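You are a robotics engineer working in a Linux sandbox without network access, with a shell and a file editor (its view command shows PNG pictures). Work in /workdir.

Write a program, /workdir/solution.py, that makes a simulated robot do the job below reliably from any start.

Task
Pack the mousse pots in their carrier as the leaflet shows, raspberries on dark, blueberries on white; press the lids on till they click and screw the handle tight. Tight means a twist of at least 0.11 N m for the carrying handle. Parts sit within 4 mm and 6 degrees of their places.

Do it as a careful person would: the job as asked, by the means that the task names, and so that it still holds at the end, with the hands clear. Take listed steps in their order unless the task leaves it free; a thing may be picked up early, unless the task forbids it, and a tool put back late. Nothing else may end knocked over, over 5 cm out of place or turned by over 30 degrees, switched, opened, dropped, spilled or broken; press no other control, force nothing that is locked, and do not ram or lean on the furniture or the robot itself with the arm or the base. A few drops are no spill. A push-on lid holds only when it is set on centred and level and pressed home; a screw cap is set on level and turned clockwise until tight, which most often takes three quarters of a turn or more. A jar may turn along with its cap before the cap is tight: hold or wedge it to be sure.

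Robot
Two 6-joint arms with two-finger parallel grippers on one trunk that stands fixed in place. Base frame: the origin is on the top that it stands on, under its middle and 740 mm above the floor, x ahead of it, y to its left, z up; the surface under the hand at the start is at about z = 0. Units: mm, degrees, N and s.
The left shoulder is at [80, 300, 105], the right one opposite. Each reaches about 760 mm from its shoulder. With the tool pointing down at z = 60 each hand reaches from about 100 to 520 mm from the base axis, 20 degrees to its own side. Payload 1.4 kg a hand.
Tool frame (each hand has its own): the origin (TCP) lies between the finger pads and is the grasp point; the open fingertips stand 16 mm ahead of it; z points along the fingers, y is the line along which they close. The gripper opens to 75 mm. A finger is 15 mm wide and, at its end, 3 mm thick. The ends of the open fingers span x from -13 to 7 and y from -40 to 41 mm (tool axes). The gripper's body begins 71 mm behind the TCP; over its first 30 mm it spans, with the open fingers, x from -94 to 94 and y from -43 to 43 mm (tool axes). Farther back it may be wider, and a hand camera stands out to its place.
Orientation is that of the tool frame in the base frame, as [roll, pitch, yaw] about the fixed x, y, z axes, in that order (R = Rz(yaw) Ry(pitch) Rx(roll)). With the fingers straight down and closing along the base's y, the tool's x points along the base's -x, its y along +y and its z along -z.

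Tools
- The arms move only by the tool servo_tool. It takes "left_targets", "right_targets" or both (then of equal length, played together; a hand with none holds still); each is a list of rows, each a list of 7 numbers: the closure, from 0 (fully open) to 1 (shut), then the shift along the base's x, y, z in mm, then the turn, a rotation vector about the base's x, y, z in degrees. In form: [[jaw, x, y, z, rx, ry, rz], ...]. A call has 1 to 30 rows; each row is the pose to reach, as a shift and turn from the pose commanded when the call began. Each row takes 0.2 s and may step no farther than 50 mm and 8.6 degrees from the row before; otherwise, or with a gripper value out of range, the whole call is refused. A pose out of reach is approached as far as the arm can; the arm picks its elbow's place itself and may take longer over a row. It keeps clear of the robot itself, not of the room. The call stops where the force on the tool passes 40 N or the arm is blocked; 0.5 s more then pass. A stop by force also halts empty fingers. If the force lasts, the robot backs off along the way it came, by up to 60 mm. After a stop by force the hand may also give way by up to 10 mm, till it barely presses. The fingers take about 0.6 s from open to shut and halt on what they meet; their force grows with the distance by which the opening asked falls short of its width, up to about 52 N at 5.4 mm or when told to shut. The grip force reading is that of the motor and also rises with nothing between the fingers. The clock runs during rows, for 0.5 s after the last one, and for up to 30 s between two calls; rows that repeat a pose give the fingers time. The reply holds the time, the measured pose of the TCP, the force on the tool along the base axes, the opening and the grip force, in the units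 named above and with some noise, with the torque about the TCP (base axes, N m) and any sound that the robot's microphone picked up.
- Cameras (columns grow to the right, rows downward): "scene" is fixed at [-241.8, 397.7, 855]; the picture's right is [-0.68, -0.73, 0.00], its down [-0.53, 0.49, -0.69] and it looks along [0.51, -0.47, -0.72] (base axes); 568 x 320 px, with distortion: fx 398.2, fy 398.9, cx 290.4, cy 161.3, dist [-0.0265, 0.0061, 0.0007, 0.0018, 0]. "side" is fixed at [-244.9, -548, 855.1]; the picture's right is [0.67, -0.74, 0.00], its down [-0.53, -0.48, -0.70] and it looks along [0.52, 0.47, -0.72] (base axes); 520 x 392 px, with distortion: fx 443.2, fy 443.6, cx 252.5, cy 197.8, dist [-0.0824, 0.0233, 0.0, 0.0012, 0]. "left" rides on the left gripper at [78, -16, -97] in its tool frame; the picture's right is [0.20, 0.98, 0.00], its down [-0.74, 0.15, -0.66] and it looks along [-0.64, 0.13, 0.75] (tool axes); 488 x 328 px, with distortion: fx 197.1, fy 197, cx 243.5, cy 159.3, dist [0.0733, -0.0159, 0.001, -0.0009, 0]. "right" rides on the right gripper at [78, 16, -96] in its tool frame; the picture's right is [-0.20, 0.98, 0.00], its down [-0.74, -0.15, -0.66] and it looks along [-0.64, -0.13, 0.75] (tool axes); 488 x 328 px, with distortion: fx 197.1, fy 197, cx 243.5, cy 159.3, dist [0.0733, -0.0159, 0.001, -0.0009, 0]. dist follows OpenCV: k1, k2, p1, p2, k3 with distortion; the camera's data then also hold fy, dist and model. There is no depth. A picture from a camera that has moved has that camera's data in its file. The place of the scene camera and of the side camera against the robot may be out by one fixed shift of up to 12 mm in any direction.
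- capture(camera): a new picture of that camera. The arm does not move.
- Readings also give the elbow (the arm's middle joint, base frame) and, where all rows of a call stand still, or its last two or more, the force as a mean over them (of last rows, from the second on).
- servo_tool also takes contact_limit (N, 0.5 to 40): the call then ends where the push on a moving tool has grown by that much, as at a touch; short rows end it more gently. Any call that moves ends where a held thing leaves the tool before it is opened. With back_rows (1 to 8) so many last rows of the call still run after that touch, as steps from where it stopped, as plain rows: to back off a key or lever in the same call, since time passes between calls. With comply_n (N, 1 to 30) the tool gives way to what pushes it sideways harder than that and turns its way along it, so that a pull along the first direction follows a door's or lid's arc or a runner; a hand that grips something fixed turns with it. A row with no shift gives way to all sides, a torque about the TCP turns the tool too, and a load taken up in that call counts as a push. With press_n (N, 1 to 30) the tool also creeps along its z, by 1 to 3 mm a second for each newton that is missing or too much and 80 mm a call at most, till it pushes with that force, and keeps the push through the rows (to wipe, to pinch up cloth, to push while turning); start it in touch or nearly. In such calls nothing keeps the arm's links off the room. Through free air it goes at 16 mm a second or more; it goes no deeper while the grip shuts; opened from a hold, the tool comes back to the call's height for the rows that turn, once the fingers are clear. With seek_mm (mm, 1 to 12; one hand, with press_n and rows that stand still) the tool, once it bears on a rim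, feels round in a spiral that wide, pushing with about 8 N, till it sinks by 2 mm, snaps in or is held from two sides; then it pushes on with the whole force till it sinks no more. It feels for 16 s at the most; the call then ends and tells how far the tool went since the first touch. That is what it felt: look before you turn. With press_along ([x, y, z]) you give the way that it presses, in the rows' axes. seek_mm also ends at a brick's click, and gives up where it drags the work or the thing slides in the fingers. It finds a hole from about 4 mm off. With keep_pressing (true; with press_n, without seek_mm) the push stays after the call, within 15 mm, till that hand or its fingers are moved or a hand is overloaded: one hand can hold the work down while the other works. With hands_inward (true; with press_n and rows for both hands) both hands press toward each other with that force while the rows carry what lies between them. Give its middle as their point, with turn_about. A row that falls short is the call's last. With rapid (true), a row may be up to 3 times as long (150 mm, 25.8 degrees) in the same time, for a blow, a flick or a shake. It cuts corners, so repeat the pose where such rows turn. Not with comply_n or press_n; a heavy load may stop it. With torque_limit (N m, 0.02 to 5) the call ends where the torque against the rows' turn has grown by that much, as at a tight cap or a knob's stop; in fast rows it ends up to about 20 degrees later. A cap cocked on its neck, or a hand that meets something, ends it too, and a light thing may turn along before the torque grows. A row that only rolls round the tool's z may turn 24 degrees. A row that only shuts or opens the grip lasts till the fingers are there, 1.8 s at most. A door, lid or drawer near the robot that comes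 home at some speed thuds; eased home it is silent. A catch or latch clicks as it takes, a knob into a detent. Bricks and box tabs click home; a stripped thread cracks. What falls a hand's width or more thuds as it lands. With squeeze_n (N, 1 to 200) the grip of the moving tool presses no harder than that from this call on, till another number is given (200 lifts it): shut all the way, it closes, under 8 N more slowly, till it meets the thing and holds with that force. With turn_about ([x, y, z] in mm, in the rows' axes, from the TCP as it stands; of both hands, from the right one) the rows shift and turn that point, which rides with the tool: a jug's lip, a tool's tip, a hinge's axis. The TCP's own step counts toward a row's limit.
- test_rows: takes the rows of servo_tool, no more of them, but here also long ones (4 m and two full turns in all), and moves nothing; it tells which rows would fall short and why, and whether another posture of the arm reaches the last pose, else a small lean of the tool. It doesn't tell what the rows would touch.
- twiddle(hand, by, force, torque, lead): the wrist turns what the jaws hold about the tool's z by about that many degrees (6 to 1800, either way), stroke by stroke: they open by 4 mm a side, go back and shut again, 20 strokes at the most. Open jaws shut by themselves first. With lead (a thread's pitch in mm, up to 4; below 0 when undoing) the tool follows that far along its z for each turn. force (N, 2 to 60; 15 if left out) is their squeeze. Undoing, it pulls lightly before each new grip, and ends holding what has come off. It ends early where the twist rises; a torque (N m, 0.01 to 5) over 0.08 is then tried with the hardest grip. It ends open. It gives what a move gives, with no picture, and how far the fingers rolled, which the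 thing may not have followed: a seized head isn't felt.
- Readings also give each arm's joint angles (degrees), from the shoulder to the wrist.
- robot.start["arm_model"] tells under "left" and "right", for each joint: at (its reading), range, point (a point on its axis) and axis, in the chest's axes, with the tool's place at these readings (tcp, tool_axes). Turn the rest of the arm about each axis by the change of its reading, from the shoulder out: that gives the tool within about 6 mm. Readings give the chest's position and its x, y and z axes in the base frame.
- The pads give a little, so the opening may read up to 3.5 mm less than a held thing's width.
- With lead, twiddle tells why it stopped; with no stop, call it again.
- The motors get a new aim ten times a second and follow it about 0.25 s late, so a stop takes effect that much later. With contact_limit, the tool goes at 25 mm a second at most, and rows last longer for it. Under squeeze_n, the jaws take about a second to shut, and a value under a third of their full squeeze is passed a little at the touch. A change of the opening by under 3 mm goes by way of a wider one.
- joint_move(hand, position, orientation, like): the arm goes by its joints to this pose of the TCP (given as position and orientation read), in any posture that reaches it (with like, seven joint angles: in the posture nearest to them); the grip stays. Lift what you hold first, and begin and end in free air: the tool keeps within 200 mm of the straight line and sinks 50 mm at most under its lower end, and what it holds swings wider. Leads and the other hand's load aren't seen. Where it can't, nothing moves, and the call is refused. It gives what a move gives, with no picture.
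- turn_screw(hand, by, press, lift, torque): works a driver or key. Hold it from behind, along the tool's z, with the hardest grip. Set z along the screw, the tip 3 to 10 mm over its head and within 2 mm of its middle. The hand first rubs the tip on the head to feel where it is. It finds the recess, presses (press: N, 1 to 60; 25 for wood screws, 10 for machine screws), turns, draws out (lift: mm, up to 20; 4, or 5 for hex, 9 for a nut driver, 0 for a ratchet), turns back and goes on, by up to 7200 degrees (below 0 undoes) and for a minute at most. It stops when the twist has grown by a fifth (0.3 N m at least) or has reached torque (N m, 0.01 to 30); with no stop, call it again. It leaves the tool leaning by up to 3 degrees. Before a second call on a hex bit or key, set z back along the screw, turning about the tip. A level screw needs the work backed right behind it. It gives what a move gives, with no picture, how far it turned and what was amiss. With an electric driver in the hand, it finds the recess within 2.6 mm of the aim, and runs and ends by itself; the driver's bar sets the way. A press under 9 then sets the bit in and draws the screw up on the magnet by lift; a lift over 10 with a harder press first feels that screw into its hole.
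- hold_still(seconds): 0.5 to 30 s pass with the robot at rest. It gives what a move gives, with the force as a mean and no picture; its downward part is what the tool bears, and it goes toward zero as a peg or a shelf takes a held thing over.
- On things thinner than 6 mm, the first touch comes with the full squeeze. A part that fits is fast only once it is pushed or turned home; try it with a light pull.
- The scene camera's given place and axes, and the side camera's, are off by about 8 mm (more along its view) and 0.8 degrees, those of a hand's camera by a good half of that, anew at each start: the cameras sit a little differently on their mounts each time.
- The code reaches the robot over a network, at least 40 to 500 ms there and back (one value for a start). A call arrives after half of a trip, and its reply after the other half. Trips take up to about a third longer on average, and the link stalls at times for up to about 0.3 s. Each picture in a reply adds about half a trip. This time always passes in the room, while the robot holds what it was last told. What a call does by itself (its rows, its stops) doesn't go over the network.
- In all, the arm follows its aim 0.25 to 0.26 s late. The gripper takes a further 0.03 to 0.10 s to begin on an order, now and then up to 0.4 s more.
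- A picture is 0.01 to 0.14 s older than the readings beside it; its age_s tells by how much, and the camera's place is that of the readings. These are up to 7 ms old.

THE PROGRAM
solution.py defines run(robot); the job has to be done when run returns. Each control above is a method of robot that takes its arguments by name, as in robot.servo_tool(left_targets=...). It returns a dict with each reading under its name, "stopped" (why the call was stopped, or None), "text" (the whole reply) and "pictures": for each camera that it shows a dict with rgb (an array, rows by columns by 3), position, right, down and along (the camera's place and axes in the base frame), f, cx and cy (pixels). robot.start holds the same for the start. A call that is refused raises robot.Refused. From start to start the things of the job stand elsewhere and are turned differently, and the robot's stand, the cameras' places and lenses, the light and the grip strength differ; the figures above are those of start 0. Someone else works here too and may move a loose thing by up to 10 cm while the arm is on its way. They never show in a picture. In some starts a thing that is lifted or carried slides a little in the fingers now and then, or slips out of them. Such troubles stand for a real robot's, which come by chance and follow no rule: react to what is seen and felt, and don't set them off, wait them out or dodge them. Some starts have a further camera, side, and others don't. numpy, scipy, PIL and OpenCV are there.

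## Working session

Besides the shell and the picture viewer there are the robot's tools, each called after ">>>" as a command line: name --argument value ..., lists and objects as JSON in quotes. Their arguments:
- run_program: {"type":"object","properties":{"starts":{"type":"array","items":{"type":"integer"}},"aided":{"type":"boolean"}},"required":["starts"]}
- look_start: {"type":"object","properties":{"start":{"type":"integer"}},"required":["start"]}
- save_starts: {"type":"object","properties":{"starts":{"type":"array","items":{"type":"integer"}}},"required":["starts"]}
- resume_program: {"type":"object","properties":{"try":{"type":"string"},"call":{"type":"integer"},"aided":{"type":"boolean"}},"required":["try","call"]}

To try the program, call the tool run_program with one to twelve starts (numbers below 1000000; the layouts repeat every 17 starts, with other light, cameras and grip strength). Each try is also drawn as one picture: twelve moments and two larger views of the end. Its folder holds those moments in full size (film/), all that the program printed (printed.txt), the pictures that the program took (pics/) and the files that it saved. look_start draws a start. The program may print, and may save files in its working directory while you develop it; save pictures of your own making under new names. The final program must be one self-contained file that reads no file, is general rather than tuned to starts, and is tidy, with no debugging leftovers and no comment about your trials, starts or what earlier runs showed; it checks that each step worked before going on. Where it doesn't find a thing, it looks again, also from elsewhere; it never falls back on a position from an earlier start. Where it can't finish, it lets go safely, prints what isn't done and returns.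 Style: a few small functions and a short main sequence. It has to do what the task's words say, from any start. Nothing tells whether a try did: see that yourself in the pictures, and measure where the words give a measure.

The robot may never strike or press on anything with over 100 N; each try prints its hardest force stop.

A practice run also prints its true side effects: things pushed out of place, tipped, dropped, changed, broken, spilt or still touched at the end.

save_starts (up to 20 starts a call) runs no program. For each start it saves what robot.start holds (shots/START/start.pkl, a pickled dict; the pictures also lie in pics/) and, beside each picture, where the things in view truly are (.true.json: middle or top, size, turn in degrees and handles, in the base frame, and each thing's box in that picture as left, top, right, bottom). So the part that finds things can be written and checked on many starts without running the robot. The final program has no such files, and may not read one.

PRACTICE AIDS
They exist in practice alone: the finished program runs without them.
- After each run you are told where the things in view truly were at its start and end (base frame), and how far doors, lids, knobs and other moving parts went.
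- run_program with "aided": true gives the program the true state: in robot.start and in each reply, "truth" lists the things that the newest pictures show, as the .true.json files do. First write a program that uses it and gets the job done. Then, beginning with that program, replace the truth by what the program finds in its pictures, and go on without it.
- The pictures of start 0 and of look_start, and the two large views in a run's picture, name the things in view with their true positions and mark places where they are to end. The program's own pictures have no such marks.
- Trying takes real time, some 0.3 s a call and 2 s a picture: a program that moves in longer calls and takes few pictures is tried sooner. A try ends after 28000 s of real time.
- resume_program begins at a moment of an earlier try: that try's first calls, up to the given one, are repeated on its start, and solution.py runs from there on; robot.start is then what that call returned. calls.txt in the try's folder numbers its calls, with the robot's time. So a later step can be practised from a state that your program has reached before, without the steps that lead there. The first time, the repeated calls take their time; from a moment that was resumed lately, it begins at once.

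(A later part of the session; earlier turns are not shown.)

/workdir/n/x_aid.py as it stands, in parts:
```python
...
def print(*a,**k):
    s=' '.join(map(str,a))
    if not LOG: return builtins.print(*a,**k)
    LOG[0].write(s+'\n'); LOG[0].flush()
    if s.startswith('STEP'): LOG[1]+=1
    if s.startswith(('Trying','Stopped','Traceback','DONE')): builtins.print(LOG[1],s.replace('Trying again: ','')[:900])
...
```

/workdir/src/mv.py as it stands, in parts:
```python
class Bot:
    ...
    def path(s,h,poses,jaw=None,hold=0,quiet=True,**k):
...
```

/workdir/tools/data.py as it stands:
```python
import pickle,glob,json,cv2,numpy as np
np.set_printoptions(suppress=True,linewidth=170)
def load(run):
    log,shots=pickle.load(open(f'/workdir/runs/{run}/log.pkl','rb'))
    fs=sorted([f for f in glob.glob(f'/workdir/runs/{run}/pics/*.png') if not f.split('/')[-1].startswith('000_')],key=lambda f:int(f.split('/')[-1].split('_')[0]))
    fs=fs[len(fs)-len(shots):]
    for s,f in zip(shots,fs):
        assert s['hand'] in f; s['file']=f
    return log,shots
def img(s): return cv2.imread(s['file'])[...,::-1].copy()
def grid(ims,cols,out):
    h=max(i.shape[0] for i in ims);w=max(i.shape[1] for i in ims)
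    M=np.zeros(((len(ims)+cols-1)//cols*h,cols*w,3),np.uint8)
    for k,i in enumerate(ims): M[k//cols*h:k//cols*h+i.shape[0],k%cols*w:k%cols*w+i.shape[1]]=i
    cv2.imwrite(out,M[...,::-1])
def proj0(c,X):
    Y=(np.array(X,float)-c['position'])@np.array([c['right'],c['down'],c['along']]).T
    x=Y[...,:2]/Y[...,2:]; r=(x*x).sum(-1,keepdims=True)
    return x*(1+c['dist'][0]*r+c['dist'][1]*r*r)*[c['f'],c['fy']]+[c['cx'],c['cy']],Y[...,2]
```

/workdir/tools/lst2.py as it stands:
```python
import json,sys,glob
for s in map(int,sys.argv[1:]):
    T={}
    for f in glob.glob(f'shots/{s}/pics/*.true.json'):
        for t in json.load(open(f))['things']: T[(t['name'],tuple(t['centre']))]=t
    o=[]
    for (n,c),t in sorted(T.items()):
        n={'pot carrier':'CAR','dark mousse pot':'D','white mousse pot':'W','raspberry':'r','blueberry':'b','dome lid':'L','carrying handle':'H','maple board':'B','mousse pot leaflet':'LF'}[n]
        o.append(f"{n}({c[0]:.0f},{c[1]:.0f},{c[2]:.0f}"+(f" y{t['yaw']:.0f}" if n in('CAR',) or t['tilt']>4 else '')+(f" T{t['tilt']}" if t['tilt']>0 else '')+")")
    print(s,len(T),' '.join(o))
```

```bash
cd /workdir && cat n/i_do.py n/x_aid.py; cat lg rs; ls tools n/exp runs | head -150
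```

```text
# ---------------------------------------------------------------- handling

def seek(scene, arms, thing):
    """Looks from above till a thing is seen: where it was last, then ever farther off."""
    stops = np.array([[*product((170, 330, 490), range(-680, 851, 170), [CLEAR_HEIGHT])]])
    stops = sorted(stops[scene.clearance(stops) > 0][:, :2], key=lambda xy: norm(xy - thing.middle[:2]))
    stops, views = [thing.middle[:2]] * 2 + stops, []
    while stops and len(views) < 40:
        xy = stops.pop(0)
        new = look_at(arms, np.r_[xy, max(thing.middle[2], 0)], CLEAR_HEIGHT + 25, views)
        views += new
        scene.update(views[-2:])
        if new and thing.score > SURE:
            if norm(thing.middle[:2] - xy) < 40:
                return new
            stops.insert(0, thing.middle[:2])
    raise Trouble(f"a {thing.kind} can't be found")


def close_view(arms, thing, before):
    top = -bottom(thing.kind, DOWN @ thing.pose)
    return look_at(arms, thing.middle, top + 35, before)


def inspect(scene, arms, thing):
    """Finds a thing's pose; from close by and several sides unless it plainly stands upright."""
    views = seek(scene, arms, thing)
    for n in range(5):
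        thing.pose, thing.score = recognise(views, thing.kind, thing.middle[:2], scene.levels(thing.kind, thing.middle[:2]))
        note('seen', thing, views[-1])  #D
        if thing.score < SURE - 0.05:
            raise Trouble(f"what looked like a {thing.kind} is none")
        if n == 4 or tilt(thing.pose) < 3 and thing.score > 0.6 - 0.1 * n and "berry" not in thing.kind:
            break
        views += close_view(arms, thing, views)
    if "pot" in thing.kind and tilt(thing.pose) > 60:
        thing.pose = mouth_first(views[1:], thing)


def mouth_first(views, thing):
    """The pose of a lying pot, turned the way round that fits better."""
    poses = [fit(views, SHAPES[thing.kind], shift(*thing.middle) @ turn(z=yaw) @ shift(*-thing.middle) @ thing.pose, LEVEL)[0] for yaw in (0, 180)]
    scores = [[fit([view], SHAPES[thing.kind][:2], T, LEVEL, reaches=(4, 3, 2, 2))[1] for view in views] for T in poses]
    print('  mouth', np.array(scores))  #D
    return poses[np.sum(scores, 1).argmax()]


def sight_seat(scene, views, seat):
    """Where these views show a place in the carrier, by the well, pot or stud there; the scene follows the carrier."""
    shape = scene.carrier_shape()
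    seen, score = best_fit(views, shape, [scene.carrier], LEVEL)
    note_carrier(scene, seen, score, views[-1])  #D
    if score < SURE - 0.12:
        raise Trouble("the carrier is not where it was")
    scene.move_carrier(seen)
    T, s = fit(views, parts_at(shape[1:], seat[:2, 3]), seen, UPRIGHT, reaches=(4, 2, 2)); print(f'    local s{s:.2f}', (T @ seat)[:3, 3], (T - seen)[:3, 3])  #D
    return fit(views, parts_at(shape[1:], seat[:2, 3]), seen, UPRIGHT, reaches=(4, 2, 2))[0] @ seat


def review(scene, arms):
    """Looks for the carrier from high up, in case it was moved."""
    views = []
    for _ in range(5):
        views += look_at(arms, scene.carrier[:3, 3], 220, views)
        guess = find_carrier(views)
        guess = guess @ turn(z=90 * round(heading((inv(guess) @ scene.carrier)[:, 0]) / 90))
        seen, score = best_fit(views, scene.carrier_shape(), [scene.carrier, guess], LEVEL)
        note_carrier(scene, seen, score, views[-1])  #D
        if score > SURE:
            return scene.move_carrier(seen)
    raise Trouble("the carrier can't be found")


def release(arm, opening):
    """Opens the fingers and draws them away upward."""
    arm.held = None
    arm.grip(min(opening, 75))
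    arm.line(lifted(arm.pose), 8)


def pick(move):
    arm, thing, kind = move.arm, move.thing, KINDS[move.thing.kind]
    arm.opening = move.opening
    arm.visit(lifted(thing.pose @ move.grasp))
    seen, thing.score = fit([arm.look()], SHAPES[thing.kind], thing.pose, UPRIGHT, reaches=(6, 3, 2, 2))
    if thing.score < SURE - 0.1:
        note('gone', thing, VIEWS[-1])  #D
        raise Trouble(f"the {thing.kind} is no longer where it was")
    thing.pose, grasp = seen, seen @ move.grasp
    note('hover', thing, VIEWS[-1])  #D
    arm.align(lifted(grasp, 30))
    if arm.feel(grasp) < 7:
        arm.settle(grasp)
    say(arm, 'round', grasp)  #D
    if norm(arm.error(grasp)) < (3 if "berry" in thing.kind else 5):
        arm.grip(0, squeeze_n=kind.squeeze)
    say(arm, 'grip', grasp)  #D
    if abs(arm.width - kind.width) > 5:
        release(arm, move.opening)
        raise Trouble(f"the fingers missed the {thing.kind}")
    in_hand = inv(arm.pose) @ seen
    arm.held, arm.origin = thing, arm.pose
    arm.in_hand = shift(y=-apply(in_hand, (0, 0, kind.grip))[1]) @ in_hand
    thing.pose = arm.pose @ arm.in_hand; note('gripped', thing, arm.look())  #D
    arm.line(lifted(arm.pose), 15)


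def check_grip(view):
    """Sees whether the held thing has slid down or swung between the fingers."""
    arm, thing = view.arm, view.arm.held
    axes = shift(*apply(thing.pose, (0, 0, KINDS[thing.kind].grip))) @ turn(z=heading(arm.pose[:, 1]) - 90)
    views, shape = [View(view.picture, view.pose, "pot" in thing.kind)], SHAPES[thing.kind]
    swing = 0.01 if "berry" in thing.kind else 8
    guesses = [axes @ shift(z=-drop) @ turn(y=swing * k) @ inv(axes) @ thing.pose for drop in (0, 6) for k in range(-2, 3)]
    seen, score = best_fit(views, shape, guesses, (0.5, 0.1, 4, 0.3, swing / 2, 0.1), axes)
    still = fit(views, shape, thing.pose, [0.01] * 6, reaches=(4, 2, 2))[1]
    old = thing.pose  #D
    if score > max(still + KINDS[thing.kind].doubt, 0.5):
        thing.pose, arm.in_hand = seen, inv(arm.pose) @ seen
    note(f'held {score:.2f}/{still:.2f} {to_vector(inv(axes) @ seen @ inv(old) @ axes).round(1)}', thing, view)  #D


def insert(scene, move):
    """Eases the held thing into its place in the carrier; where it lands on the lip, it is tried a little aside."""
    arm, kind, seat = move.arm, KINDS[move.thing.kind], inv(scene.carrier) @ move.goal
    arm.visit(arm.raised(move.goal @ inv(arm.in_hand)))
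    sight_seat(scene, [arm.look()], seat)
    snaps = arm.snaps
    for attempt in range(8):
        arm.line(lifted(scene.carrier @ seat @ inv(arm.in_hand)))
        view = arm.look()
        check_grip(view)
        goal = sight_seat(scene, [view], seat)
        target = shift(*apply(turn(z=137 * attempt), (attempt**0.5, 0, 0))) @ goal @ inv(arm.in_hand)
        arm.align(shift(z=kind.lip + 5) @ target)
        if arm.feel(shift(z=kind.lip - 6.5) @ target) < 4:
            say(arm, 'lip', target)  #D
            arm.feel(shift(z=-kind.push) @ target)
            if kind.push < 0:
                arm.settle(shift(z=-kind.push) @ target)
            say(arm, 'down', target)  #D
            release(arm, LET_GO * arm.width)
            if move.thing.kind == "lid" and arm.snaps == snaps:
                press(arm, goal)
            return
        say(arm, 'MISS', target)  #D
    raise Trouble(f"the {move.thing.kind} doesn't go into its place")


def press(arm, lid):
    """Presses on the middle of a lid with shut fingers till it clicks."""
    snaps, T = arm.snaps, arm.pose
    on_top = shift(*apply(lid, (0, 0, 32)) - apply(T, FINGERTIP)) @ T
    arm.grip(0)
    arm.align(shift(z=5) @ on_top)
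    for force in (10, 18):
        if arm.snaps == snaps:
            arm.feel(shift(z=-2 * force) @ on_top, force)
            say(arm, 'press', on_top)  #D
    arm.line(T, 15)
    if arm.snaps == snaps:
        raise Trouble("a lid doesn't click")


def set_down(arm, T):
    arm.visit(lifted(T))
    arm.align(shift(z=8) @ T)
    arm.feel(T)
    say(arm, 'set', T)  #D
    release(arm, LET_GO * arm.width)


def put_back(arms):
    for arm in arms:
        if arm.held:
            set_down(arm, arm.origin)


def check_seat(scene, arms, move, seat):
    """Looks whether a thing sits in its place; berries, which nothing guides, from several sides."""
    thing, views = move.thing, [move.arm.look()]
    for _ in range(2 * ("berry" in thing.kind)):
        views += close_view(arms, thing, views)
    thing.pose, thing.score = best_fit(views, SHAPES[thing.kind], [scene.carrier @ seat], UPRIGHT)
    for v in views: note('seat', thing, v)  #D
    for view in views:
        view.hide(SHAPES[thing.kind], thing.pose)
    off = norm((thing.pose - sight_seat(scene, views, seat))[:2, 3])
    print(f'    off {off:.1f}', true_off(views[-1], thing, move.arm))  #D
    if thing.score < SURE - 0.1 or off > (3 if "berry" in thing.kind else 6):
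        raise Trouble(f"the {thing.kind} doesn't sit in its place")
    thing.seat, thing.score = seat, 1


def pack(scene, arms, kind, place):
    """Brings a thing of a kind to its place in the carrier, by way of a free spot if it has to be gripped anew."""
    seat = shift(*place, KINDS[kind].seat)
    thing = max((thing for thing in scene.things if thing.kind == kind and thing.seat is None), key=lambda thing: thing.score)
    failures = 0
    for _ in range(12):
        try:
            put_back(arms)
            if failures:
                review(scene, arms)
            inspect(scene, arms, thing)
            move = plan(scene, arms, thing, seat, failures)
            pick(move)
            if move.final:
                insert(scene, move)
                return check_seat(scene, arms, move, seat)
            set_down(move.arm, move.goal @ inv(move.arm.in_hand))
        except Trouble as trouble:
            print(f"Trying again: {trouble}.")
            failures += 1
    raise Trouble(f"a {kind} could not be packed")


def stroke_for(scene, arms, handle):
    """The arm and the tool's poses for the longest easy clockwise stroke on the handle."""
    kind, strokes = KINDS["handle"], []
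    for arm, lean in product(arms, range(0, 45, 5)):
        grasp = tool((0, 0, kind.grip + 2), 0, lean) @ shift(z=-kind.depth)
        poses = [scene.carrier @ spin @ grasp for spin in SPINS[::-1]] * 2
        costs = efforts(arm, poses, kind.width + 20, handle, rise=0)
        for i, n in product(range(len(SPINS)), range(4, 17, 2)):
            cost = costs[i:i + n + 1].max() - n
            if cost < np.inf and margin(arm.joints_for(lifted(poses[i + n // 2]))) > 2:
                strokes.append((cost, arm, poses[i:i + n + 1]))
    for _, arm, poses in sorted(strokes, key=lambda stroke: stroke[0])[:200]:
        middle = poses[len(poses) // 2]
        if arm.reaches(lifted(middle), poses[0]) and arm.reaches(lifted(middle), poses[-1]):
            print(' stroke', arm.hand, len(poses), round(tilt(DOWN @ middle)), arm.joints_for(poses[0]).round(), arm.joints_for(poses[-1]).round())  #D
            return arm, poses
    raise Trouble("there is no way to turn the handle")


def screw(scene, arms):
    """Turns the handle stroke by stroke, with a grip that slips before it does harm, till the twist stays high."""
    kind = KINDS["handle"]
    arm, poses = stroke_for(scene, arms, scene.things[-1])
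    middle = len(poses) // 2
    arm.opening = kind.width + 20
    arm.visit(lifted(poses[middle]))
    back = inv(scene.carrier)
    moved = sight_seat(scene, [arm.look()], np.eye(4)) @ back
    free, pressed = (between([arm.joints_for(shift(z=z) @ moved @ T) for T in poses], 2) for z in (0, -3))
    arm.feel(moved @ poses[middle])
    at, tight, turned = 2 * middle, 0, 0
    while tight < 4 and turned < 2200:
        arm.follow(free[at - 1::-1])
        arm.settle(arm.pose_at(free[0]))
        arm.grip(0, squeeze_n=24)
        if abs(arm.width - kind.width) > 5:
            break
        at, lead, log = 1, arm.aim - free[0], []
        while tight < 4 and at < len(pressed):
            rows = pressed[at:at + (1 if tight else 3)]
            arm.command(rows + lead / 2)
            twist = arm.reply[arm.hand + "_torque"][2]
            tight = tight + 1 + (twist > 0.3) if twist > 0.18 else 0
            at, turned = at + len(rows), turned + 5 * len(rows)
            log.append(arm.reply[arm.hand + "_torque"][2])  #D
        say(arm, f'stroke {turned} {log}', arm.pose_at(free[at - 1]))  #D
        arm.grip(kind.width + 16)
    arm.follow(free[np.linspace(at - 1, 2 * middle, abs(at - 1 - 2 * middle) + 1, dtype=int)])
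    arm.line(lifted(arm.pose), 15)
    if tight < 4:
        raise Trouble("the handle doesn't get tight")


# ---------------------------------------------------------------- the job

LEAFLET = [*product(["dark pot"], WELLS[2:]), *product(["white pot"], WELLS[:2]), *product(["raspberry"], WELLS[2:]),
           *product(["blueberry"], WELLS[:2]), *product(["lid"], WELLS), ("handle", (0, 0))]


def run(robot):
    robot = Spy(robot)  #D
    arms, to_do = [Arm(robot, hand) for hand in SIDE], list(LEAFLET)
    arms[0].other, arms[1].other = arms[::-1]
    try:
        scene = get_bearings(arms)
        note_scene(scene)  #D
        while to_do:
            print('STEP', to_do[0], robot.n)  #D
            pack(scene, arms, *to_do[0])
            to_do.pop(0)
        print('STEP screw')  #D
        screw(scene, arms)
        print('DONE')  #D
    except (Trouble, robot.Refused) as trouble:
        print(f"Stopped: {trouble}. Not done:", *(f"{kind}," for kind, _ in to_do), "tightening the handle.")
    except Exception:  #D
        import traceback; print(traceback.format_exc())  #D
    dump(robot, arms)  #D
    put_back(arms)
    for arm in arms:
        arm.park()


np.set_printoptions(suppress=True,linewidth=200,precision=2)
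NAMES={'pot carrier':'carrier','dark mousse pot':'dark pot','white mousse pot':'white pot','raspberry':'raspberry','blueberry':'blueberry','dome lid':'lid','carrying handle':'handle'}
import pickle,builtins
LOG=[]; CALLS=[None]
def print(*a,**k):
    s=' '.join(map(str,a))
    if not LOG: return builtins.print(*a,**k)
    LOG[0].write(s+'\n'); LOG[0].flush()
    if s.startswith('STEP'): LOG[1]+=1
    if s.startswith(('Trying','Stopped','Traceback','DONE')): builtins.print(LOG[1],s.replace('Trying again: ','')[:900])
class Spy:
    def __init__(s,r): s.r=r; s.start=r.start; s.Refused=r.Refused; s.truth=r.start.get('truth'); s.n=0; LOG[:]=open('log.txt','w'),0
    def __getattr__(s,n):
        def f(**k):
            r=getattr(s.r,n)(**k); s.n+=1; CALLS.append((n,k,{a:b for a,b in r.items() if a not in('pictures','truth')}))
            if n=='capture': s.truth=r.get('truth')
            elif n!='test_rows' and (r.get('heard') or r['stopped'] or 'out of reach' in r['text'] or 'leant' in r['text']): print(f'  ! #{s.n}',extra(r)[:200])
            return r
        return f
def tpose(t): return shift(*t['centre'][:2],t['foot_top_z'][0]+24*('carrier' in t['name']))@turn(z=(t['yaw']+45)%90-45)
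def things(T,k): return [t for t in T or [] if NAMES.get(t['name'])==k]
STD=('position','orientation','ft_force','mean force','torque','grip_width','gripper_force','joint angles','elbow','joints allow','chest','time_s')
def extra(r): return (' | '.join(l for l in r['text'].split('\n') if not any(s in l.split(':')[0] and len(l.split(':')[0])<55 for s in STD))).replace('the force on the tool changed by as much as was asked','touch').replace("; the commanded pose now lies on the row's line, as far along as the tool got",'')
def say(a,tag,T=None):
    r=a.reply; h=a.hand
    print(f"  #{a.robot.n} t{r['time_s']:.0f} {tag}",a.pose[:3,3].round(1) if T is None else np.r_[a.error(T),to_vector(a.pose@inv(T))[3:]].round(1),'F',r[h+'_ft_force'],'w',a.width,'snaps',a.snaps)
HEIGHT={'dark pot':58,'white pot':58,'raspberry':20,'blueberry':17,'lid':32,'handle':114}
def note(tag,thing,v):
    c=apply(thing.pose,(0,0,HEIGHT[thing.kind]/2)); L=things(v.truth,thing.kind); s=''
    if L: t=min(L,key=lambda t:norm(c-t['centre'])); s=f"| err {(c-t['centre']).round(1)} T{t['tilt']}"
    v.tag=(tag.split()[0],thing.kind,thing.pose); print(f'  v{VIEWS.index(v)} {tag} {c.round(1)} T{tilt(thing.pose):.1f} s{thing.score:.2f}',s)
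def note_carrier(scene,seen,score,v):
    L=things(v.truth,'carrier'); print(f'    carrier s{score:.2f}',np.r_[(seen-scene.carrier)[:3,3],to_vector(inv(scene.carrier)@seen)[5]].round(1),'| err',(seen-tpose(L[0]))[:3,3].round(1) if L else '')
def note_scene(scene): print('SCENE',scene.carrier[:2,3].round(1),round(heading(scene.carrier[:,0])),*[f'{t.kind[0]}{t.middle.round()}T{tilt(t.pose):.0f}s{t.score:.2f}' for t in scene.things])
VIEWS=[]
_look=Arm.look
def look(self):
    v=_look(self); v.truth=self.robot.truth; v.width=self.width; v.n=self.robot.n; VIEWS.append(v); sc=self.scene
    v.state=sc and dict(carrier=sc.carrier,things=[(t.kind,t.pose,t.score,t.seat) for t in sc.things],held=self.held and sc.things.index(self.held),in_hand=self.in_hand)
    return v
Arm.look=look
def dump(robot,arms,**k):
    sc=arms[0].scene; pickle.dump(CALLS,open('calls.pkl','wb'))
    pickle.dump(dict(k,board=sc and sc.board,room=sc and sc.room.astype('f2'),truth=robot.start.get('truth'),arms=[{k:v for k,v in a.__dict__.items() if k not in('robot','reply','other','scene','held')} for a in arms],
      views=[dict(hand=v.arm.hand,q=v.q,width=v.width,n=v.n,truth=v.truth,state=v.state,tag=getattr(v,'tag',''),lens={k:x for k,x in v.picture.items() if k!='rgb'}) for v in VIEWS]),open('data.pkl','wb'))


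def restore(robot,S):
    arms=[]; r=robot.hold_still(seconds=0.5); sc=Scene.__new__(Scene); st=S['state']; robot.n+=S['n']
    sc.carrier,sc.board,sc.room,sc.things=st['carrier'],S['board'],S['room'].astype('f4'),[]
    for k,P,s,seat in st['things']: t=Thing(k); t.pose,t.score,t.seat=P,s,seat; sc.things.append(t)
    for x in S['arms']:
        a=Arm.__new__(Arm); a.__dict__.update(x); a.robot=robot; a.read(r); a.aim=a.q; a.scene=sc; a.held=None; a.opening=a.width; arms.append(a)
        if a.hand==S['hand'] and st['held'] is not None: a.held=sc.things[st['held']]; a.in_hand=st['in_hand']; a.opening=0
    arms[0].other,arms[1].other=arms[::-1]
    return sc,arms

def true_off(v,th,arm):
    if not v.truth or not things(v.truth,th.kind): return ''
    t=min(things(v.truth,th.kind),key=lambda t:norm(th.middle-t['centre'])); C=tpose(things(v.truth,'carrier')[0])
    P=[p['centre'] for k in('dark pot','white pot') for p in things(v.truth,k)] if th.kind[-3:] in('rry','lid') else [apply(C,(*w,0)) for w in WELLS+[(0,0)]]
    return f"true {min((np.subtract(t['centre'],p)[:2] for p in P),key=norm).round(1)} z{t['centre'][2]} T{t['tilt']}"
#!/bin/sh
# lg RUN FROM_STEP_INDEX TO : condensed log of steps
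f=runs/$1/log.txt; [ -f $f ] || f=runs/$1/printed.txt
awk -v a=$2 -v b=${3:-$2} '/^STEP/{n++} n>=a && n<=b' $f | grep -v "${HIDE:-carrier s\| entry \| round }" | sed 's/ hand out of reach, approached as far as the arm can//; s/snaps 0//; s/  */ /g' | awk '!/ seen | seat /{if(l)print l; l=""; print; next} {l=$0}' | awk '/!/{if(p++>1)next; print; next} {p=0; print}' | cut -c1-${W:-150}
#!/usr/bin/env python3
# rs RUN VIEW [exp] : build solution.py that resumes after that view; exp file defines go(robot,scene,arms,arm)
import sys,pickle,zlib,base64,os
run,i=sys.argv[1],int(sys.argv[2]); d=pickle.load(open(f'runs/{run}/data.pkl','rb')); v=d['views'][i]
S=dict(arms=d['arms'],board=d['board'],room=d['room'],state=v['state'],hand=v['hand'],n=v['n'])
os.system('./mk')
exp=open(f'n/exp/{sys.argv[3]}.py').read()
open('solution.py','a').write(f'''
{exp}
def run(robot):
    import zlib,base64,traceback
    robot=Spy(robot); S=pickle.loads(zlib.decompress(base64.b64decode({base64.b64encode(zlib.compress(pickle.dumps(S)))})))
    scene,arms=restore(robot,S)
    try: go(robot,scene,arms,[a for a in arms if a.hand==S['hand']][0])
    except Exception: print(traceback.format_exc())
    dump(robot,arms)
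''')
print('call',v['n'],v['hand'],v['tag'] and v['tag'][:2])
n/exp:
b1.py
b2.py
b3.py
e3.py
e4.py
e5.py
e6.py
e7.py

runs:
002_start11
003_start12
004_start11
004_start2
004_start6
004_start9
005_start2
005_start5
005_start8
005_start9
006_start12
007_start12
007_start4
008_start12
009_start12
010_start12
011_start12
012_start12
013_start12
014_start17
014_start18
014_start19
014_start20
014_start22
014_start23
014_start25
014_start26
014_start28
014_start30
014_start31
014_start32
015_start12
015_start4
015_start5
016_start11
016_start12
016_start2
016_start4
017_start11
017_start14
017_start2
017_start6
017_start8
017_start9
018_start11
018_start12
018_start14
018_start3
018_start4
018_start6
018_start8
018_start9
019_start14
020_start9
021_start14

tools:
c1.py
c2.py
c3.py
c4.py
cal.py
data.py
ds.py
f1.py
fake.py
fake2.py
g1.py
g2.py
g3.py
g4.py
h1.py
h2.py
h3.py
h4.py
h5.py
h6.py
h7.py
h8.py
i1.py
i2.py
i3.py
i4.py
i5.py
j1.py
j2.py
j3.py
j4.py
j5.py
k1.py
k2.py
k3.py
k4.py
k5.py
l1.py
l2.py
l3.py
l4.py
l5.py
l6.py
l7.py
l8.py
lst.py
lst2.py
m1.py
m2.py
m3.py
m4.py
mont.py
old.py
plot.py
s1.py
sub.py
```

```bash
cd /workdir && cat tools/sub.py tools/fake2.py tools/m4.py tools/m2.py tools/ds.py tools/k5.py; cat n/exp/b3.py
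```

```text
def sub(f,a,b):
    s=open(f).read(); assert s.count(a)==1,(f,a,s.count(a)); open(f,'w').write(s.replace(a,b))
def block(f,start,end,new):
    s=open(f).read(); i=s.index(start); j=s.index(end,i+1) if end else len(s); open(f,'w').write(s[:i]+new+s[j:])
# dry run: kinematic fake robot + fake vision on a saved layout
import sys; sys.path[:0]=['tools']
from j3 import layout, R
import j3, old
from old import *
class Fake:
    Refused=ValueError
    def __init__(s,n):
        s.start=pickle.load(open(f'shots/{n}/start.pkl','rb')); s.r=dict(s.start,stopped=None,text=''); s.t=0; s.pics=0
    def servo_tool(s,**k):
        for h in SIDE:
            if h+'_targets' in k:
                rows=np.array(k[h+'_targets']); p=np.array(s.r[h+'_position']); R=Rotation.from_euler('xyz',s.r[h+'_orientation'],degrees=True)
                Rs=Rotation.from_rotvec(np.vstack([[0,0,0],rows[:,4:]]),degrees=True)
                assert len(rows)<=30 and norm(np.diff(np.vstack([[0,0,0],rows[:,1:4]]),axis=0),axis=1).max()<50 and np.degrees((Rs[1:]*Rs[:-1].inv()).magnitude()).max()<8.6
                s.r[h+'_position']=p+rows[-1,1:4]; s.r[h+'_orientation']=(Rs[-1]*R).as_euler('xyz',degrees=True); s.t+=len(rows)*.2+.8
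                s.r[h+'_grip_width']=max(75*(1-rows[-1,0]),s.w); s.r['heard']='snap' if 'contact_limit' in k else ''
        return dict(s.r)
    def hold_still(s,**k): s.t+=.8; return dict(s.r)
    def capture(s,camera): s.pics+=1; return s.start
    def test_rows(s,**k):
        assert len(list(k.values())[0])<=30; return {'text':''}
n=int(sys.argv[1]); F=Fake(n); F.w=0; sc,_=layout(n)
def gb(arms):
    for a in arms: a.line(a.raised(a.pose),15); a.scene=sc
    return sc
old.get_bearings=gb; old.fit=lambda v,s,g,*a,**k:(g,.9); Scene.update=lambda s,v:None
def rec(v,k,xy,l):
    t=min(sc.things,key=lambda t:norm(t.middle[:2]-xy)+99*(t.kind!=k)); F.w=KINDS[k].width
    return (resting(k,xy,15,0) if 5<tilt(t.pose)<25 and abs(bottom(k,t.pose)-14)<1.5 else t.pose),.9
old.recognise=rec; old.mouth_first=lambda v,t:t.pose
old.FRICTION*=0
old.run(F); print(F.t,F.pics)
from ds import *
def berry_sets(runs):
    out=[]
    for run in runs:
        V=load2(run,False)[0]; cur=[]
        for i,v in enumerate(V+[None]):
            if v is not None and v.tag and v.tag[0]=='seen' and 'berry' in v.tag[1] and len(cur)<5: cur.append(v); continue
            if len(cur)==5:
                k=cur[0].tag[1]; c=apply(cur[-1].tag[2],(0,0,KINDS[k].middle)); L=things(cur[-1].truth,k)
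                if L:
                    t=min(L,key=lambda t:norm(c-t['centre']))
                    if norm(c-t['centre'])<8:
                        for w in cur: w.arm=None
                        out.append(dict(run=run,i=i,kind=k,c=c,t=t,views=[(w.picture,w.pose,w.free) for w in cur]))
            cur=[]
    return out
def views_of(s):
    V=[]
    for p,T,f in s['views']: v=View(p,T); v.free=f; V.append(v)
    return V
if __name__=='__main__':
    S=berry_sets([f'018_start{n}' for n in (12,4,6,8,9,11,14,3)]+['017_start11','017_start2','017_start9']); pickle.dump(S,open('v/berries.pkl','wb'))
    print([(s['run'][2:3]+'_'+s['run'][9:],s['kind'][0],s['t']['tilt'],int(s['c'][2])) for s in S])
    sel=[s for s in S if s['kind'][0]=='b' and s['t']['tilt']>5][:4]+[s for s in S if s['kind'][0]=='b' and s['t']['tilt']<5][:2]+[s for s in S if s['kind'][0]=='r' and s['t']['tilt']>5][:4]
    grid([crop(v,s['c'],32,150,[],f"{s['run'][-2:]} T{s['t']['tilt']}") for s in sel for v in views_of(s)],10,'v/a.png')
from ds import *
from m1 import R18
res={}; ims=[]
def scene_of(v):
    sc=Scene.__new__(Scene); sc.carrier=v.state['carrier']; sc.things=[]
    for k,P,s,seat in v.state['things']: t=Thing(k); t.pose,t.score,t.seat=v.G@P,s,seat; sc.things.append(t)
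    return sc
if __name__=='__main__':
  for run in ['018_start3','018_start8','018_start11','018_start6']:
    V=load2(run)[0]
    for i,v in enumerate(V):
        if not v.tag or v.tag[0] not in('held','seat'): continue
        sc=scene_of(v); P=v.G@v.tag[2]; v.hide(SHAPES[v.tag[1]],P); C=tpose(things(v.truth,'carrier')[0]); C=C@turn(z=90*round(heading((inv(C)@sc.carrier)[:,0])/90))
        sh=sc.carrier_shape(); T,s=best_fit([v],sh,[shift(2,-2)@C],LEVEL); xy=min(WELLS+[(0,0)],key=lambda w:norm(apply(C,(*w,0))[:2]-P[:2,3]))
        L,s2=fit([v],parts_at(sh[1:],xy),T,UPRIGHT,reaches=(4,2,2)); u=P[:2,3]-v.pose[:2,3]; u/=norm(u); r=[]
        for X in(T,L): e=(apply(X,(*xy,0))-apply(C,(*xy,0)))[:2]; r+=[e@u,e[1]*u[0]-e[0]*u[1]]
        res.setdefault((v.tag[0],v.tag[1][-3:]),[]).append((*r,s,s2))
        if v.tag[:2] in [('held','handle'),('held','lid')]: ims.append(crop(v,apply(C,(0,0,6)),30,150,[(SHAPES['stud'],fit([v],SHAPES['stud'],T,UPRIGHT,reaches=(4,2,2))[0])],v.tag[1]))
  for k,r in res.items(): print(k,len(r),np.mean(r,0),np.std(r,0)[:4],np.min(r,0)[4:])
  grid(ims[:10],10,'v/a.png')
from old import *
import warnings; warnings.simplefilter('ignore')
def load2(run,align=True,upto=None):
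    d=pickle.load(open(f'runs/{run}/data.pkl','rb')); arms={}
    for x in d['arms']: a=Arm.__new__(Arm); a.__dict__.update(x); arms[a.hand]=a
    fs=sorted([f for f in glob.glob(f'runs/{run}/pics/*.png') if '/000_' not in f],key=lambda f:int(f.split('/')[-1].split('_')[0]))
    G=np.eye(4)
    if 'carrier' not in d: d['carrier']=[s for s in d['views'] if s['state']][0]['state']['carrier']
    if align and d.get('truth'): G=shift(*(tpose(things(d['truth'],'carrier')[0])-d['carrier'])[:3,3])
    V=[]
    for s,f in list(zip(d['views'],fs))[:upto]:
        a=arms[s['hand']]; assert s['hand'] in f; P=G@a.pose_at(s['q'])
        v=View(dict(s['lens'],rgb=cv2.imread(f)[...,::-1].copy()),P@a.mount); v.free[212:]=0; v.hide(fingers(s['width']),P)
        v.arm=a; v.q=s['q']; v.tool=P; v.truth=s['truth']; v.tag=s['tag']; v.state=s.get('state'); v.G=G; v.n=s['n']; v.file=f; v.width=s['width']; V.append(v)
    T={}
    for v in V[2:24]:
        for t in v.truth or []: T[(t['name'],tuple(np.round(np.array(t['centre'])/8)))]=t
    d['all']=list(T.values()); return V,arms,d
SURVEYS=[f'014_start{n}' for n in(17,18,19,20,22,23,25,26,28,30,31,32)]
def show(v,k=1,g=.75): return cv2.resize((((v.picture['rgb']/255.)**g)*255).astype('u1'),None,fx=k,fy=k,interpolation=cv2.INTER_CUBIC)
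def crop(v,c,mm,size=200,shapes=(),text=''):
    u=v.pixels(np.array(c,float)); k=size/(mm*197/max(apply(inv(v.pose),c)[2],30))
    im=cv2.warpAffine(show(v),np.array([[-k,0,size/2+u[0]*k],[0,-k,size/2+u[1]*k]]),(size,size),flags=cv2.INTER_CUBIC)
    for (sh,T),col in zip(shapes,[(0,255,0),(255,0,255),(0,255,255)]*9):
        for p in v.contours(sh,T)[1]: cv2.circle(im,tuple(np.round(size/2-(p-u)*k).astype(int).tolist()),0 if size<250 else 1,col,-1)
    cv2.putText(im,text,(2,12),0,.42,(255,255,0)); return im
# crops of tagged views: run:index ...
from ds import *
ims=[]; cache={}; size=int(sys.argv[1]); mm=float(sys.argv[2])
for a in sys.argv[3:]:
    run,idx=a.split(':'); 
    if run not in cache: cache[run]=load2(run,False)[0]
    for i in idx.split(','):
        v=cache[run][int(i)]; tag,k,P=v.tag; v.free[:]=1
        ims.append(crop(v,apply(P,(0,0,HEIGHT[k]/2)),mm,size,[(SHAPES[k],P)],f'{run[-2:]} v{i} {tag}'))
grid(ims,1500//size,'v/a.png')
def go(robot,scene,arms,arm):
    th=arm.held; seat=shift(*WELLS[2],34); goal=scene.carrier@seat; goal=shift(*goal[:3,3])@turn(z=heading(th.pose[:,0]))
    move=Move(arm,th,inv(arm.in_hand),42,goal,True)
    for n in range(5):
        try:
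            if n: move=plan(scene,arms,th,seat,1); pick(move)
            insert(scene,move); print('   heading',round(heading(-move.arm.pose[:,0]))); check_seat(scene,arms,move,seat)
        except Trouble as t: print('Trying again',t)
        th.seat=None
```

```bash
cd /workdir && for i in 0 1 2 3 4 5 6 7 8 9 10 11 12 13 14 15 16; do echo -n "L$i: "; python3 tools/lst2.py $i | grep -i berry | cut -c1-110 | tr '\n' ';' | sed 's/  */ /g'; echo; done | cut -c1-420
```

```text
L0: 
L1: 
L2: 
L3: 
L4: 
L5: 
L6: 
L7: 
L8: 
L9: 
L10: 
L11: 
L12: 
L13: 
L14: 
L15: 
L16: 
```

```bash
cd /workdir && cat tools/lst2.py tools/j3.py tools/old.py; for i in 0 1 2 3 4 5 6 7 8 9 10 11 12 13 14 15 16; do python3 tools/lst2.py $i | cut -c1-700; done; python3 -c "
import json
d=json.load(open('shots/2/pics/000_scene.true.json')) if __import__('os').path.exists('shots/2/pics/000_scene.true.json') else None
print(str(d)[:1500])"
```

```text
import json,sys,glob
for s in map(int,sys.argv[1:]):
    T={}
    for f in glob.glob(f'shots/{s}/pics/*.true.json'):
        for t in json.load(open(f))['things']: T[(t['name'],tuple(t['centre']))]=t
    o=[]
    for (n,c),t in sorted(T.items()):
        n={'pot carrier':'CAR','dark mousse pot':'D','white mousse pot':'W','raspberry':'r','blueberry':'b','dome lid':'L','carrying handle':'H','maple board':'B','mousse pot leaflet':'LF'}[n]
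        o.append(f"{n}({c[0]:.0f},{c[1]:.0f},{c[2]:.0f}"+(f" y{t['yaw']:.0f}" if n in('CAR',) or t['tilt']>4 else '')+(f" T{t['tilt']}" if t['tilt']>0 else '')+")")
    print(s,len(T),' '.join(o))
from ds import *
import sys,time,json
from multiprocessing import Pool
cv2.setNumThreads(1)
class R:
    def __init__(s,n): s.start=pickle.load(open(f'shots/{n}/start.pkl','rb'))
    def test_rows(s,**k): return {'text':''}
def layout(n):
    T={}
    for f in glob.glob(f'shots/{n}/pics/*.true.json'):
        for t in json.load(open(f))['things']: T[(t['name'],tuple(t['centre']))]=t
    T=list(T.values()); sc=Scene.__new__(Scene); sc.carrier=tpose(things(T,'carrier')[0]); B=[t for t in T if 'board' in t['name']][0]; LF=[t for t in T if 'leaflet' in t['name']][0]['centre']
    sc.board=shift(*B['centre'][:2],15)@turn(z=B['yaw']+90); large=np.uint8((abs(GRID[...,1]-B['centre'][1])>540)|((GRID[...,0]>LF[0]-96)&(abs(GRID[...,1]-LF[1])<210+.3*(GRID[...,0]-540))))
    large[(abs(GRID) < (470, 415)).all(-1)] = 0
    sc.room=CELL*(cv2.distanceTransform(1-large,cv2.DIST_L2,5)-cv2.distanceTransform(large,cv2.DIST_L2,5)); sc.things=[]
    for k in KINDS:
        for t in things(T,k):
            th=Thing(k); c=apply(inv(sc.board),t['centre']); e=abs(c[:2])-(160,370); h=heading(sc.board[:3,:2]@(np.sign(c[:2])*(e==e.max())))
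            if k=='handle' and t['tilt']>50: h=-62
            th.pose=shift(*t['centre'])@turn(z=h)@turn(y=t['tilt'])@shift(z=-t['size'][2]/2); th.score=1; sc.things.append(th)
    arms=[Arm(R(n),h) for h in SIDE]
    for a in arms: a.scene=sc; a.q=a.aim=PARKED
    return sc,arms
def one(n):
    import io,contextlib
    sc,arms=layout(n); o=io.StringIO(); W=WELLS
    with contextlib.redirect_stdout(o):
        for k,ws in(('dark pot',W[2:]),('white pot',W[:2]),('raspberry',W[2:]),('blueberry',W[:2]),('lid',W),('handle',[(0,0)])):
            for th,w in zip([t for t in sc.things if t.kind==k],ws):
                for i in range(5):
                    print(n,k[:5],th.middle.round(),'T%.0f'%tilt(th.pose),end=''); t0=time.time()
                    try: m=plan(sc,arms,th,shift(*w,KINDS[k].seat),0)
                    except Trouble as e: print(' NO WAY'); th.pose=sc.carrier@shift(*w,KINDS[k].seat); break
                    th.pose=m.goal if tilt(m.goal)>30 or m.final else resting(k,m.goal[:2,3],15,0)
                    if time.time()-t0>8: print('   slow',round(time.time()-t0))
                    if m.final: break
    import re
    return [l for l in o.getvalue().split('\n') if l and ('cost' not in l or float(re.search(r'cost ([\d.]+)',l)[1])>7.5)]
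if __name__=='__main__':
    for L in Pool(2).map(one,[int(x) for x in sys.argv[1:]] or range(17)): print('\n'.join(' '.join(l.replace('. ',' ').replace('.]',']').split()) for l in L))
import sys; sys.path[:0]=['tools']
from data import *
import glob as _g
for _f in sorted(_g.glob('n/[a-w]_*.py')): exec(open(_f).read())
exec(open('n/x_aid.py').read())
def oview(s):
    v=View(dict(s['cam'],rgb=img(s)),s['T']); v.free[212:]=0; v.hide(fingers(s['read'][s['hand']+'_grip_width']),s['T']@inv(s['M'])); return v
0 16 b(242,190,24) b(317,284,24) H(378,-305,72 T1) D(397,-59,44) D(443,116,44) L(287,-381,31) L(483,-110,31) L(490,-263,31) L(499,-414,31) B(351,-76,8) LF(637,-50,133) CAR(220,-115,33 y-113) r(386,242,25) r(490,-177,25) W(115,149,26 y85 T88) W(329,169,44)
1 16 b(235,22,24) b(302,342,9) H(390,-350,72) D(220,299,44) D(431,106,44) L(198,-63,31) L(248,-354,31) L(380,-259,31) L(456,-202,31) B(353,-65,8) LF(631,-115,133) CAR(364,-29,33 y93) r(156,6,10) r(327,149,25) W(401,333,35 y-94 T22) W(495,216,44)
2 16 b(279,345,9 y45 T180) b(317,258,24) H(453,-223,72) D(141,164,26 y104 T88) D(317,129,44) L(203,-73,31) L(239,-396,31) L(346,-428,31) L(487,-105,31) B(358,-70,8) LF(642,-60,133) CAR(235,-225,33 y171) r(215,31,25) r(494,-26,25) W(169,257,35 y38 T22) W(436,299,44)
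3 15 b(325,273,24) b(405,276,24) H(170,-83,57) D(159,200,29) D(474,50,44) L(172,18,24 y67 T20) L(317,-251,31) L(470,-310,31) L(480,-151,31) B(353,40,8) LF(636,20,133) CAR(315,29,33 y175) r(449,165,25) W(316,371,44) W(500,357,44)
4 16 b(197,164,24) b(494,210,24) H(475,-383,72) D(289,99,44) D(486,-212,44) L(195,-69,31) L(242,-408,31) L(267,-323,31) L(558,-337,16) B(353,-60,8) LF(633,-23,133) CAR(409,-57,33 y-101) r(263,19,25) r(273,-101,25) W(379,287,44) W(467,120,44)
5 16 b(154,511,9) b(452,582,24) H(490,59,72) D(391,363,44) D(474,367,44) L(179,-18,26 y58 T27) L(373,-58,31) L(481,240,31) L(556,-39,16) B(353,240,8) LF(633,241,133) CAR(229,226,33 y-99) r(274,532,25) r(355,292,25) W(196,677,26 y-168 T88) W(201,401,44)
6 16 b(178,150,10 y67 T111) b(297,263,24) H(505,-15,72) D(167,37,29) D(311,439,35 y-8 T21) L(175,-203,25 y79 T22) L(281,-309,31) L(395,-281,31) L(494,-221,31) B(353,40,8) LF(652,35,133) CAR(333,40,33 y-90) r(452,246,25) r(470,180,25) W(206,252,44) W(304,335,44)
7 15 b(303,37,24) b(480,272,24) H(334,-337,72) D(221,349,29) D(342,110,44) L(373,-424,31) L(428,-52,31) L(479,-150,31) L(541,-330,24 y-72 T20) B(354,-75,8) LF(640,-60,133) CAR(268,-106,33 y101) r(347,210,25) W(226,35,44) W(329,289,44)
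8 16 b(203,8,24) b(353,297,10 y6 T112) H(510,-371,72) D(164,-87,29) D(392,200,44) L(180,-225,25 y-7 T23) L(251,-335,31) L(266,-234,31) L(480,-245,31) B(350,-91,8) LF(652,-130,133) CAR(330,-92,33 y-87) r(332,-242,25) r(341,104,25) W(219,241,44) W(559,209,26 y92 T88)
9 16 b(166,357,9 y54 T180) b(265,423,10 y-169 T72) H(479,-276,72) D(290,337,44) D(336,189,44) L(238,-130,31) L(407,-319,31) L(471,-122,31) L(482,28,31) B(353,40,8) LF(636,52,133) CAR(306,5,33 y-180) r(177,111,10) r(182,305,10) W(130,192,26 y-87 T88) W(372,393,44)
10 16 b(338,191,24) b(447,242,24) H(501,-128,72) D(134,56,26 y-97 T88) D(346,306,29) L(289,-219,31) L(379,-435,31) L(405,-345,31) L(463,-431,31) B(353,-90,8) LF(640,-110,133) CAR(333,-89,33 y-92) r(209,-128,25) r(398,97,25) W(266,271,44) W(462,47,44)
11 16 b(264,335,9) b(361,29,24) H(335,-365,31 y-152 T87) D(353,129,44) D(392,-41,44) L(259,-405,31) L(379,-260,31) L(473,-216,31) L(492,-125,31) B(353,-60,8) LF(640,-60,133) CAR(214,-72,33 y153) r(146,120,10 y-90 T90) r(500,140,25) W(385,304,44) W(444,49,44)
12 16 b(202,328,9) b(455,287,24) H(508,-334,72) D(274,294,44) D(379,244,44) L(234,-204,31) L(250,-361,31) L(316,-229,31) L(455,-402,31) B(353,-60,8) LF(648,-53,133) CAR(333,-60,33 y-90) r(161,110,10) r(180,206,10) W(199,-16,44) W(494,14,44)
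13 16 b(202,-180,24) b(341,116,24) H(291,-469,72) D(227,302,29) D(305,298,29) L(179,-386,26 y75 T25) L(245,-282,31) L(354,-293,31) L(459,-383,31) B(353,-110,8) LF(629,-94,133) CAR(395,-89,33 y-166) r(211,-75,25) r(226,66,25) W(166,229,29) W(383,231,44)
14 16 b(274,157,24) b(521,180,10 y5 T72) H(186,-214,72) D(201,236,44) D(488,118,44) L(263,-234,31) L(391,-327,31) L(460,-73,31) L(478,-166,31) B(342,-77,8) LF(650,-76,133) CAR(276,-62,33 y173) r(323,208,25) r(410,194,25) W(121,97,26 y92 T88) W(336,272,44)
15 16 b(370,190,24) b(529,279,9) H(165,-120,57) D(158,315,29) D(214,440,35 y72 T20) L(196,60,31) L(349,-181,31) L(415,-304,31) L(502,-268,31) B(353,39,8) LF(630,34,133) CAR(333,39,33 y-90) r(313,443,10) r(498,144,25) W(168,228,29) W(385,395,44)
16 16 b(306,139,24) b(317,303,24) H(452,-361,72) D(417,304,44) D(512,217,44) L(218,-203,31) L(327,-243,31) L(459,-204,31) L(472,-118,31) B(353,-60,8) LF(648,-58,133) CAR(333,-60,33 y-90) r(246,305,25) r(501,-45,25) W(130,48,26 y90 T88) W(421,113,44)
{'time_s': 0.0, 'things': [{'name': 'pot carrier', 'centre': [235.0, -225.0, 33.0], 'size': [176.0, 176.0, 36.0], 'yaw': 171.0, 'tilt': 0, 'foot_top_z': [15.0, 51.0], 'box': [292, 198, 357, 259]}, {'name': 'dark mousse pot', 'centre': [317.0, 129.0, 44.0], 'size': [53.0, 53.0, 58.0], 'yaw': 83.0, 'tilt': 0, 'foot_top_z': [15.0, 73.0], 'box': [300, 130, 315, 150]}, {'name': 'raspberry', 'centre': [215.0, 31.0, 25.0], 'size': [22.0, 22.0, 20.0], 'yaw': -115.0, 'tilt': 0, 'foot_top_z': [15.0, 36.0], 'box': [284, 167, 290, 174]}, {'name': 'white mousse pot', 'centre': [436.0, 299.0, 44.0], 'size': [53.0, 53.0, 58.0], 'yaw': -44.0, 'tilt': 0, 'foot_top_z': [15.0, 73.0], 'box': [315, 98, 329, 116]}, {'name': 'blueberry', 'centre': [317.0, 258.0, 24.0], 'size': [21.0, 21.0, 17.0], 'yaw': 3.0,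 'tilt': 0, 'foot_top_z': [15.0, 32.0], 'box': [293, 121, 299, 127]}, {'name': 'white mousse pot', 'centre': [169.0, 257.0, 35.0], 'size': [53.0, 53.0, 58.0], 'yaw': 38.0, 'tilt': 22, 'foot_top_z': [-5.0, 76.0], 'box': [248, 120, 266, 140]}, {'name': 'blueberry', 'centre': [279.0, 345.0, 9.0], 'size': [21.0, 21.0, 17.0], 'yaw': 45.0, 'tilt': 180, 'foot_top_z': [0.0, 17.0], 'box': [277, 113, 283, 119]}, {'name': 'dark mousse pot', 'centre': [141.0, 164.0, 26.0], 'size': [53.0, 53.0, 58.0], 'yaw': 104.0, 'tilt': 88, 'foot_top_z': [-6.0, 57.0], 'box': [246, 140, 265, 158]}, {'name': 'raspberry', 'centre': [494.0, -26.0, 25.0], 'size': [22.0, 22.0, 20.0], 'yaw': 139.0, 'tilt': 0, 'foot_top_z': [15.0
```

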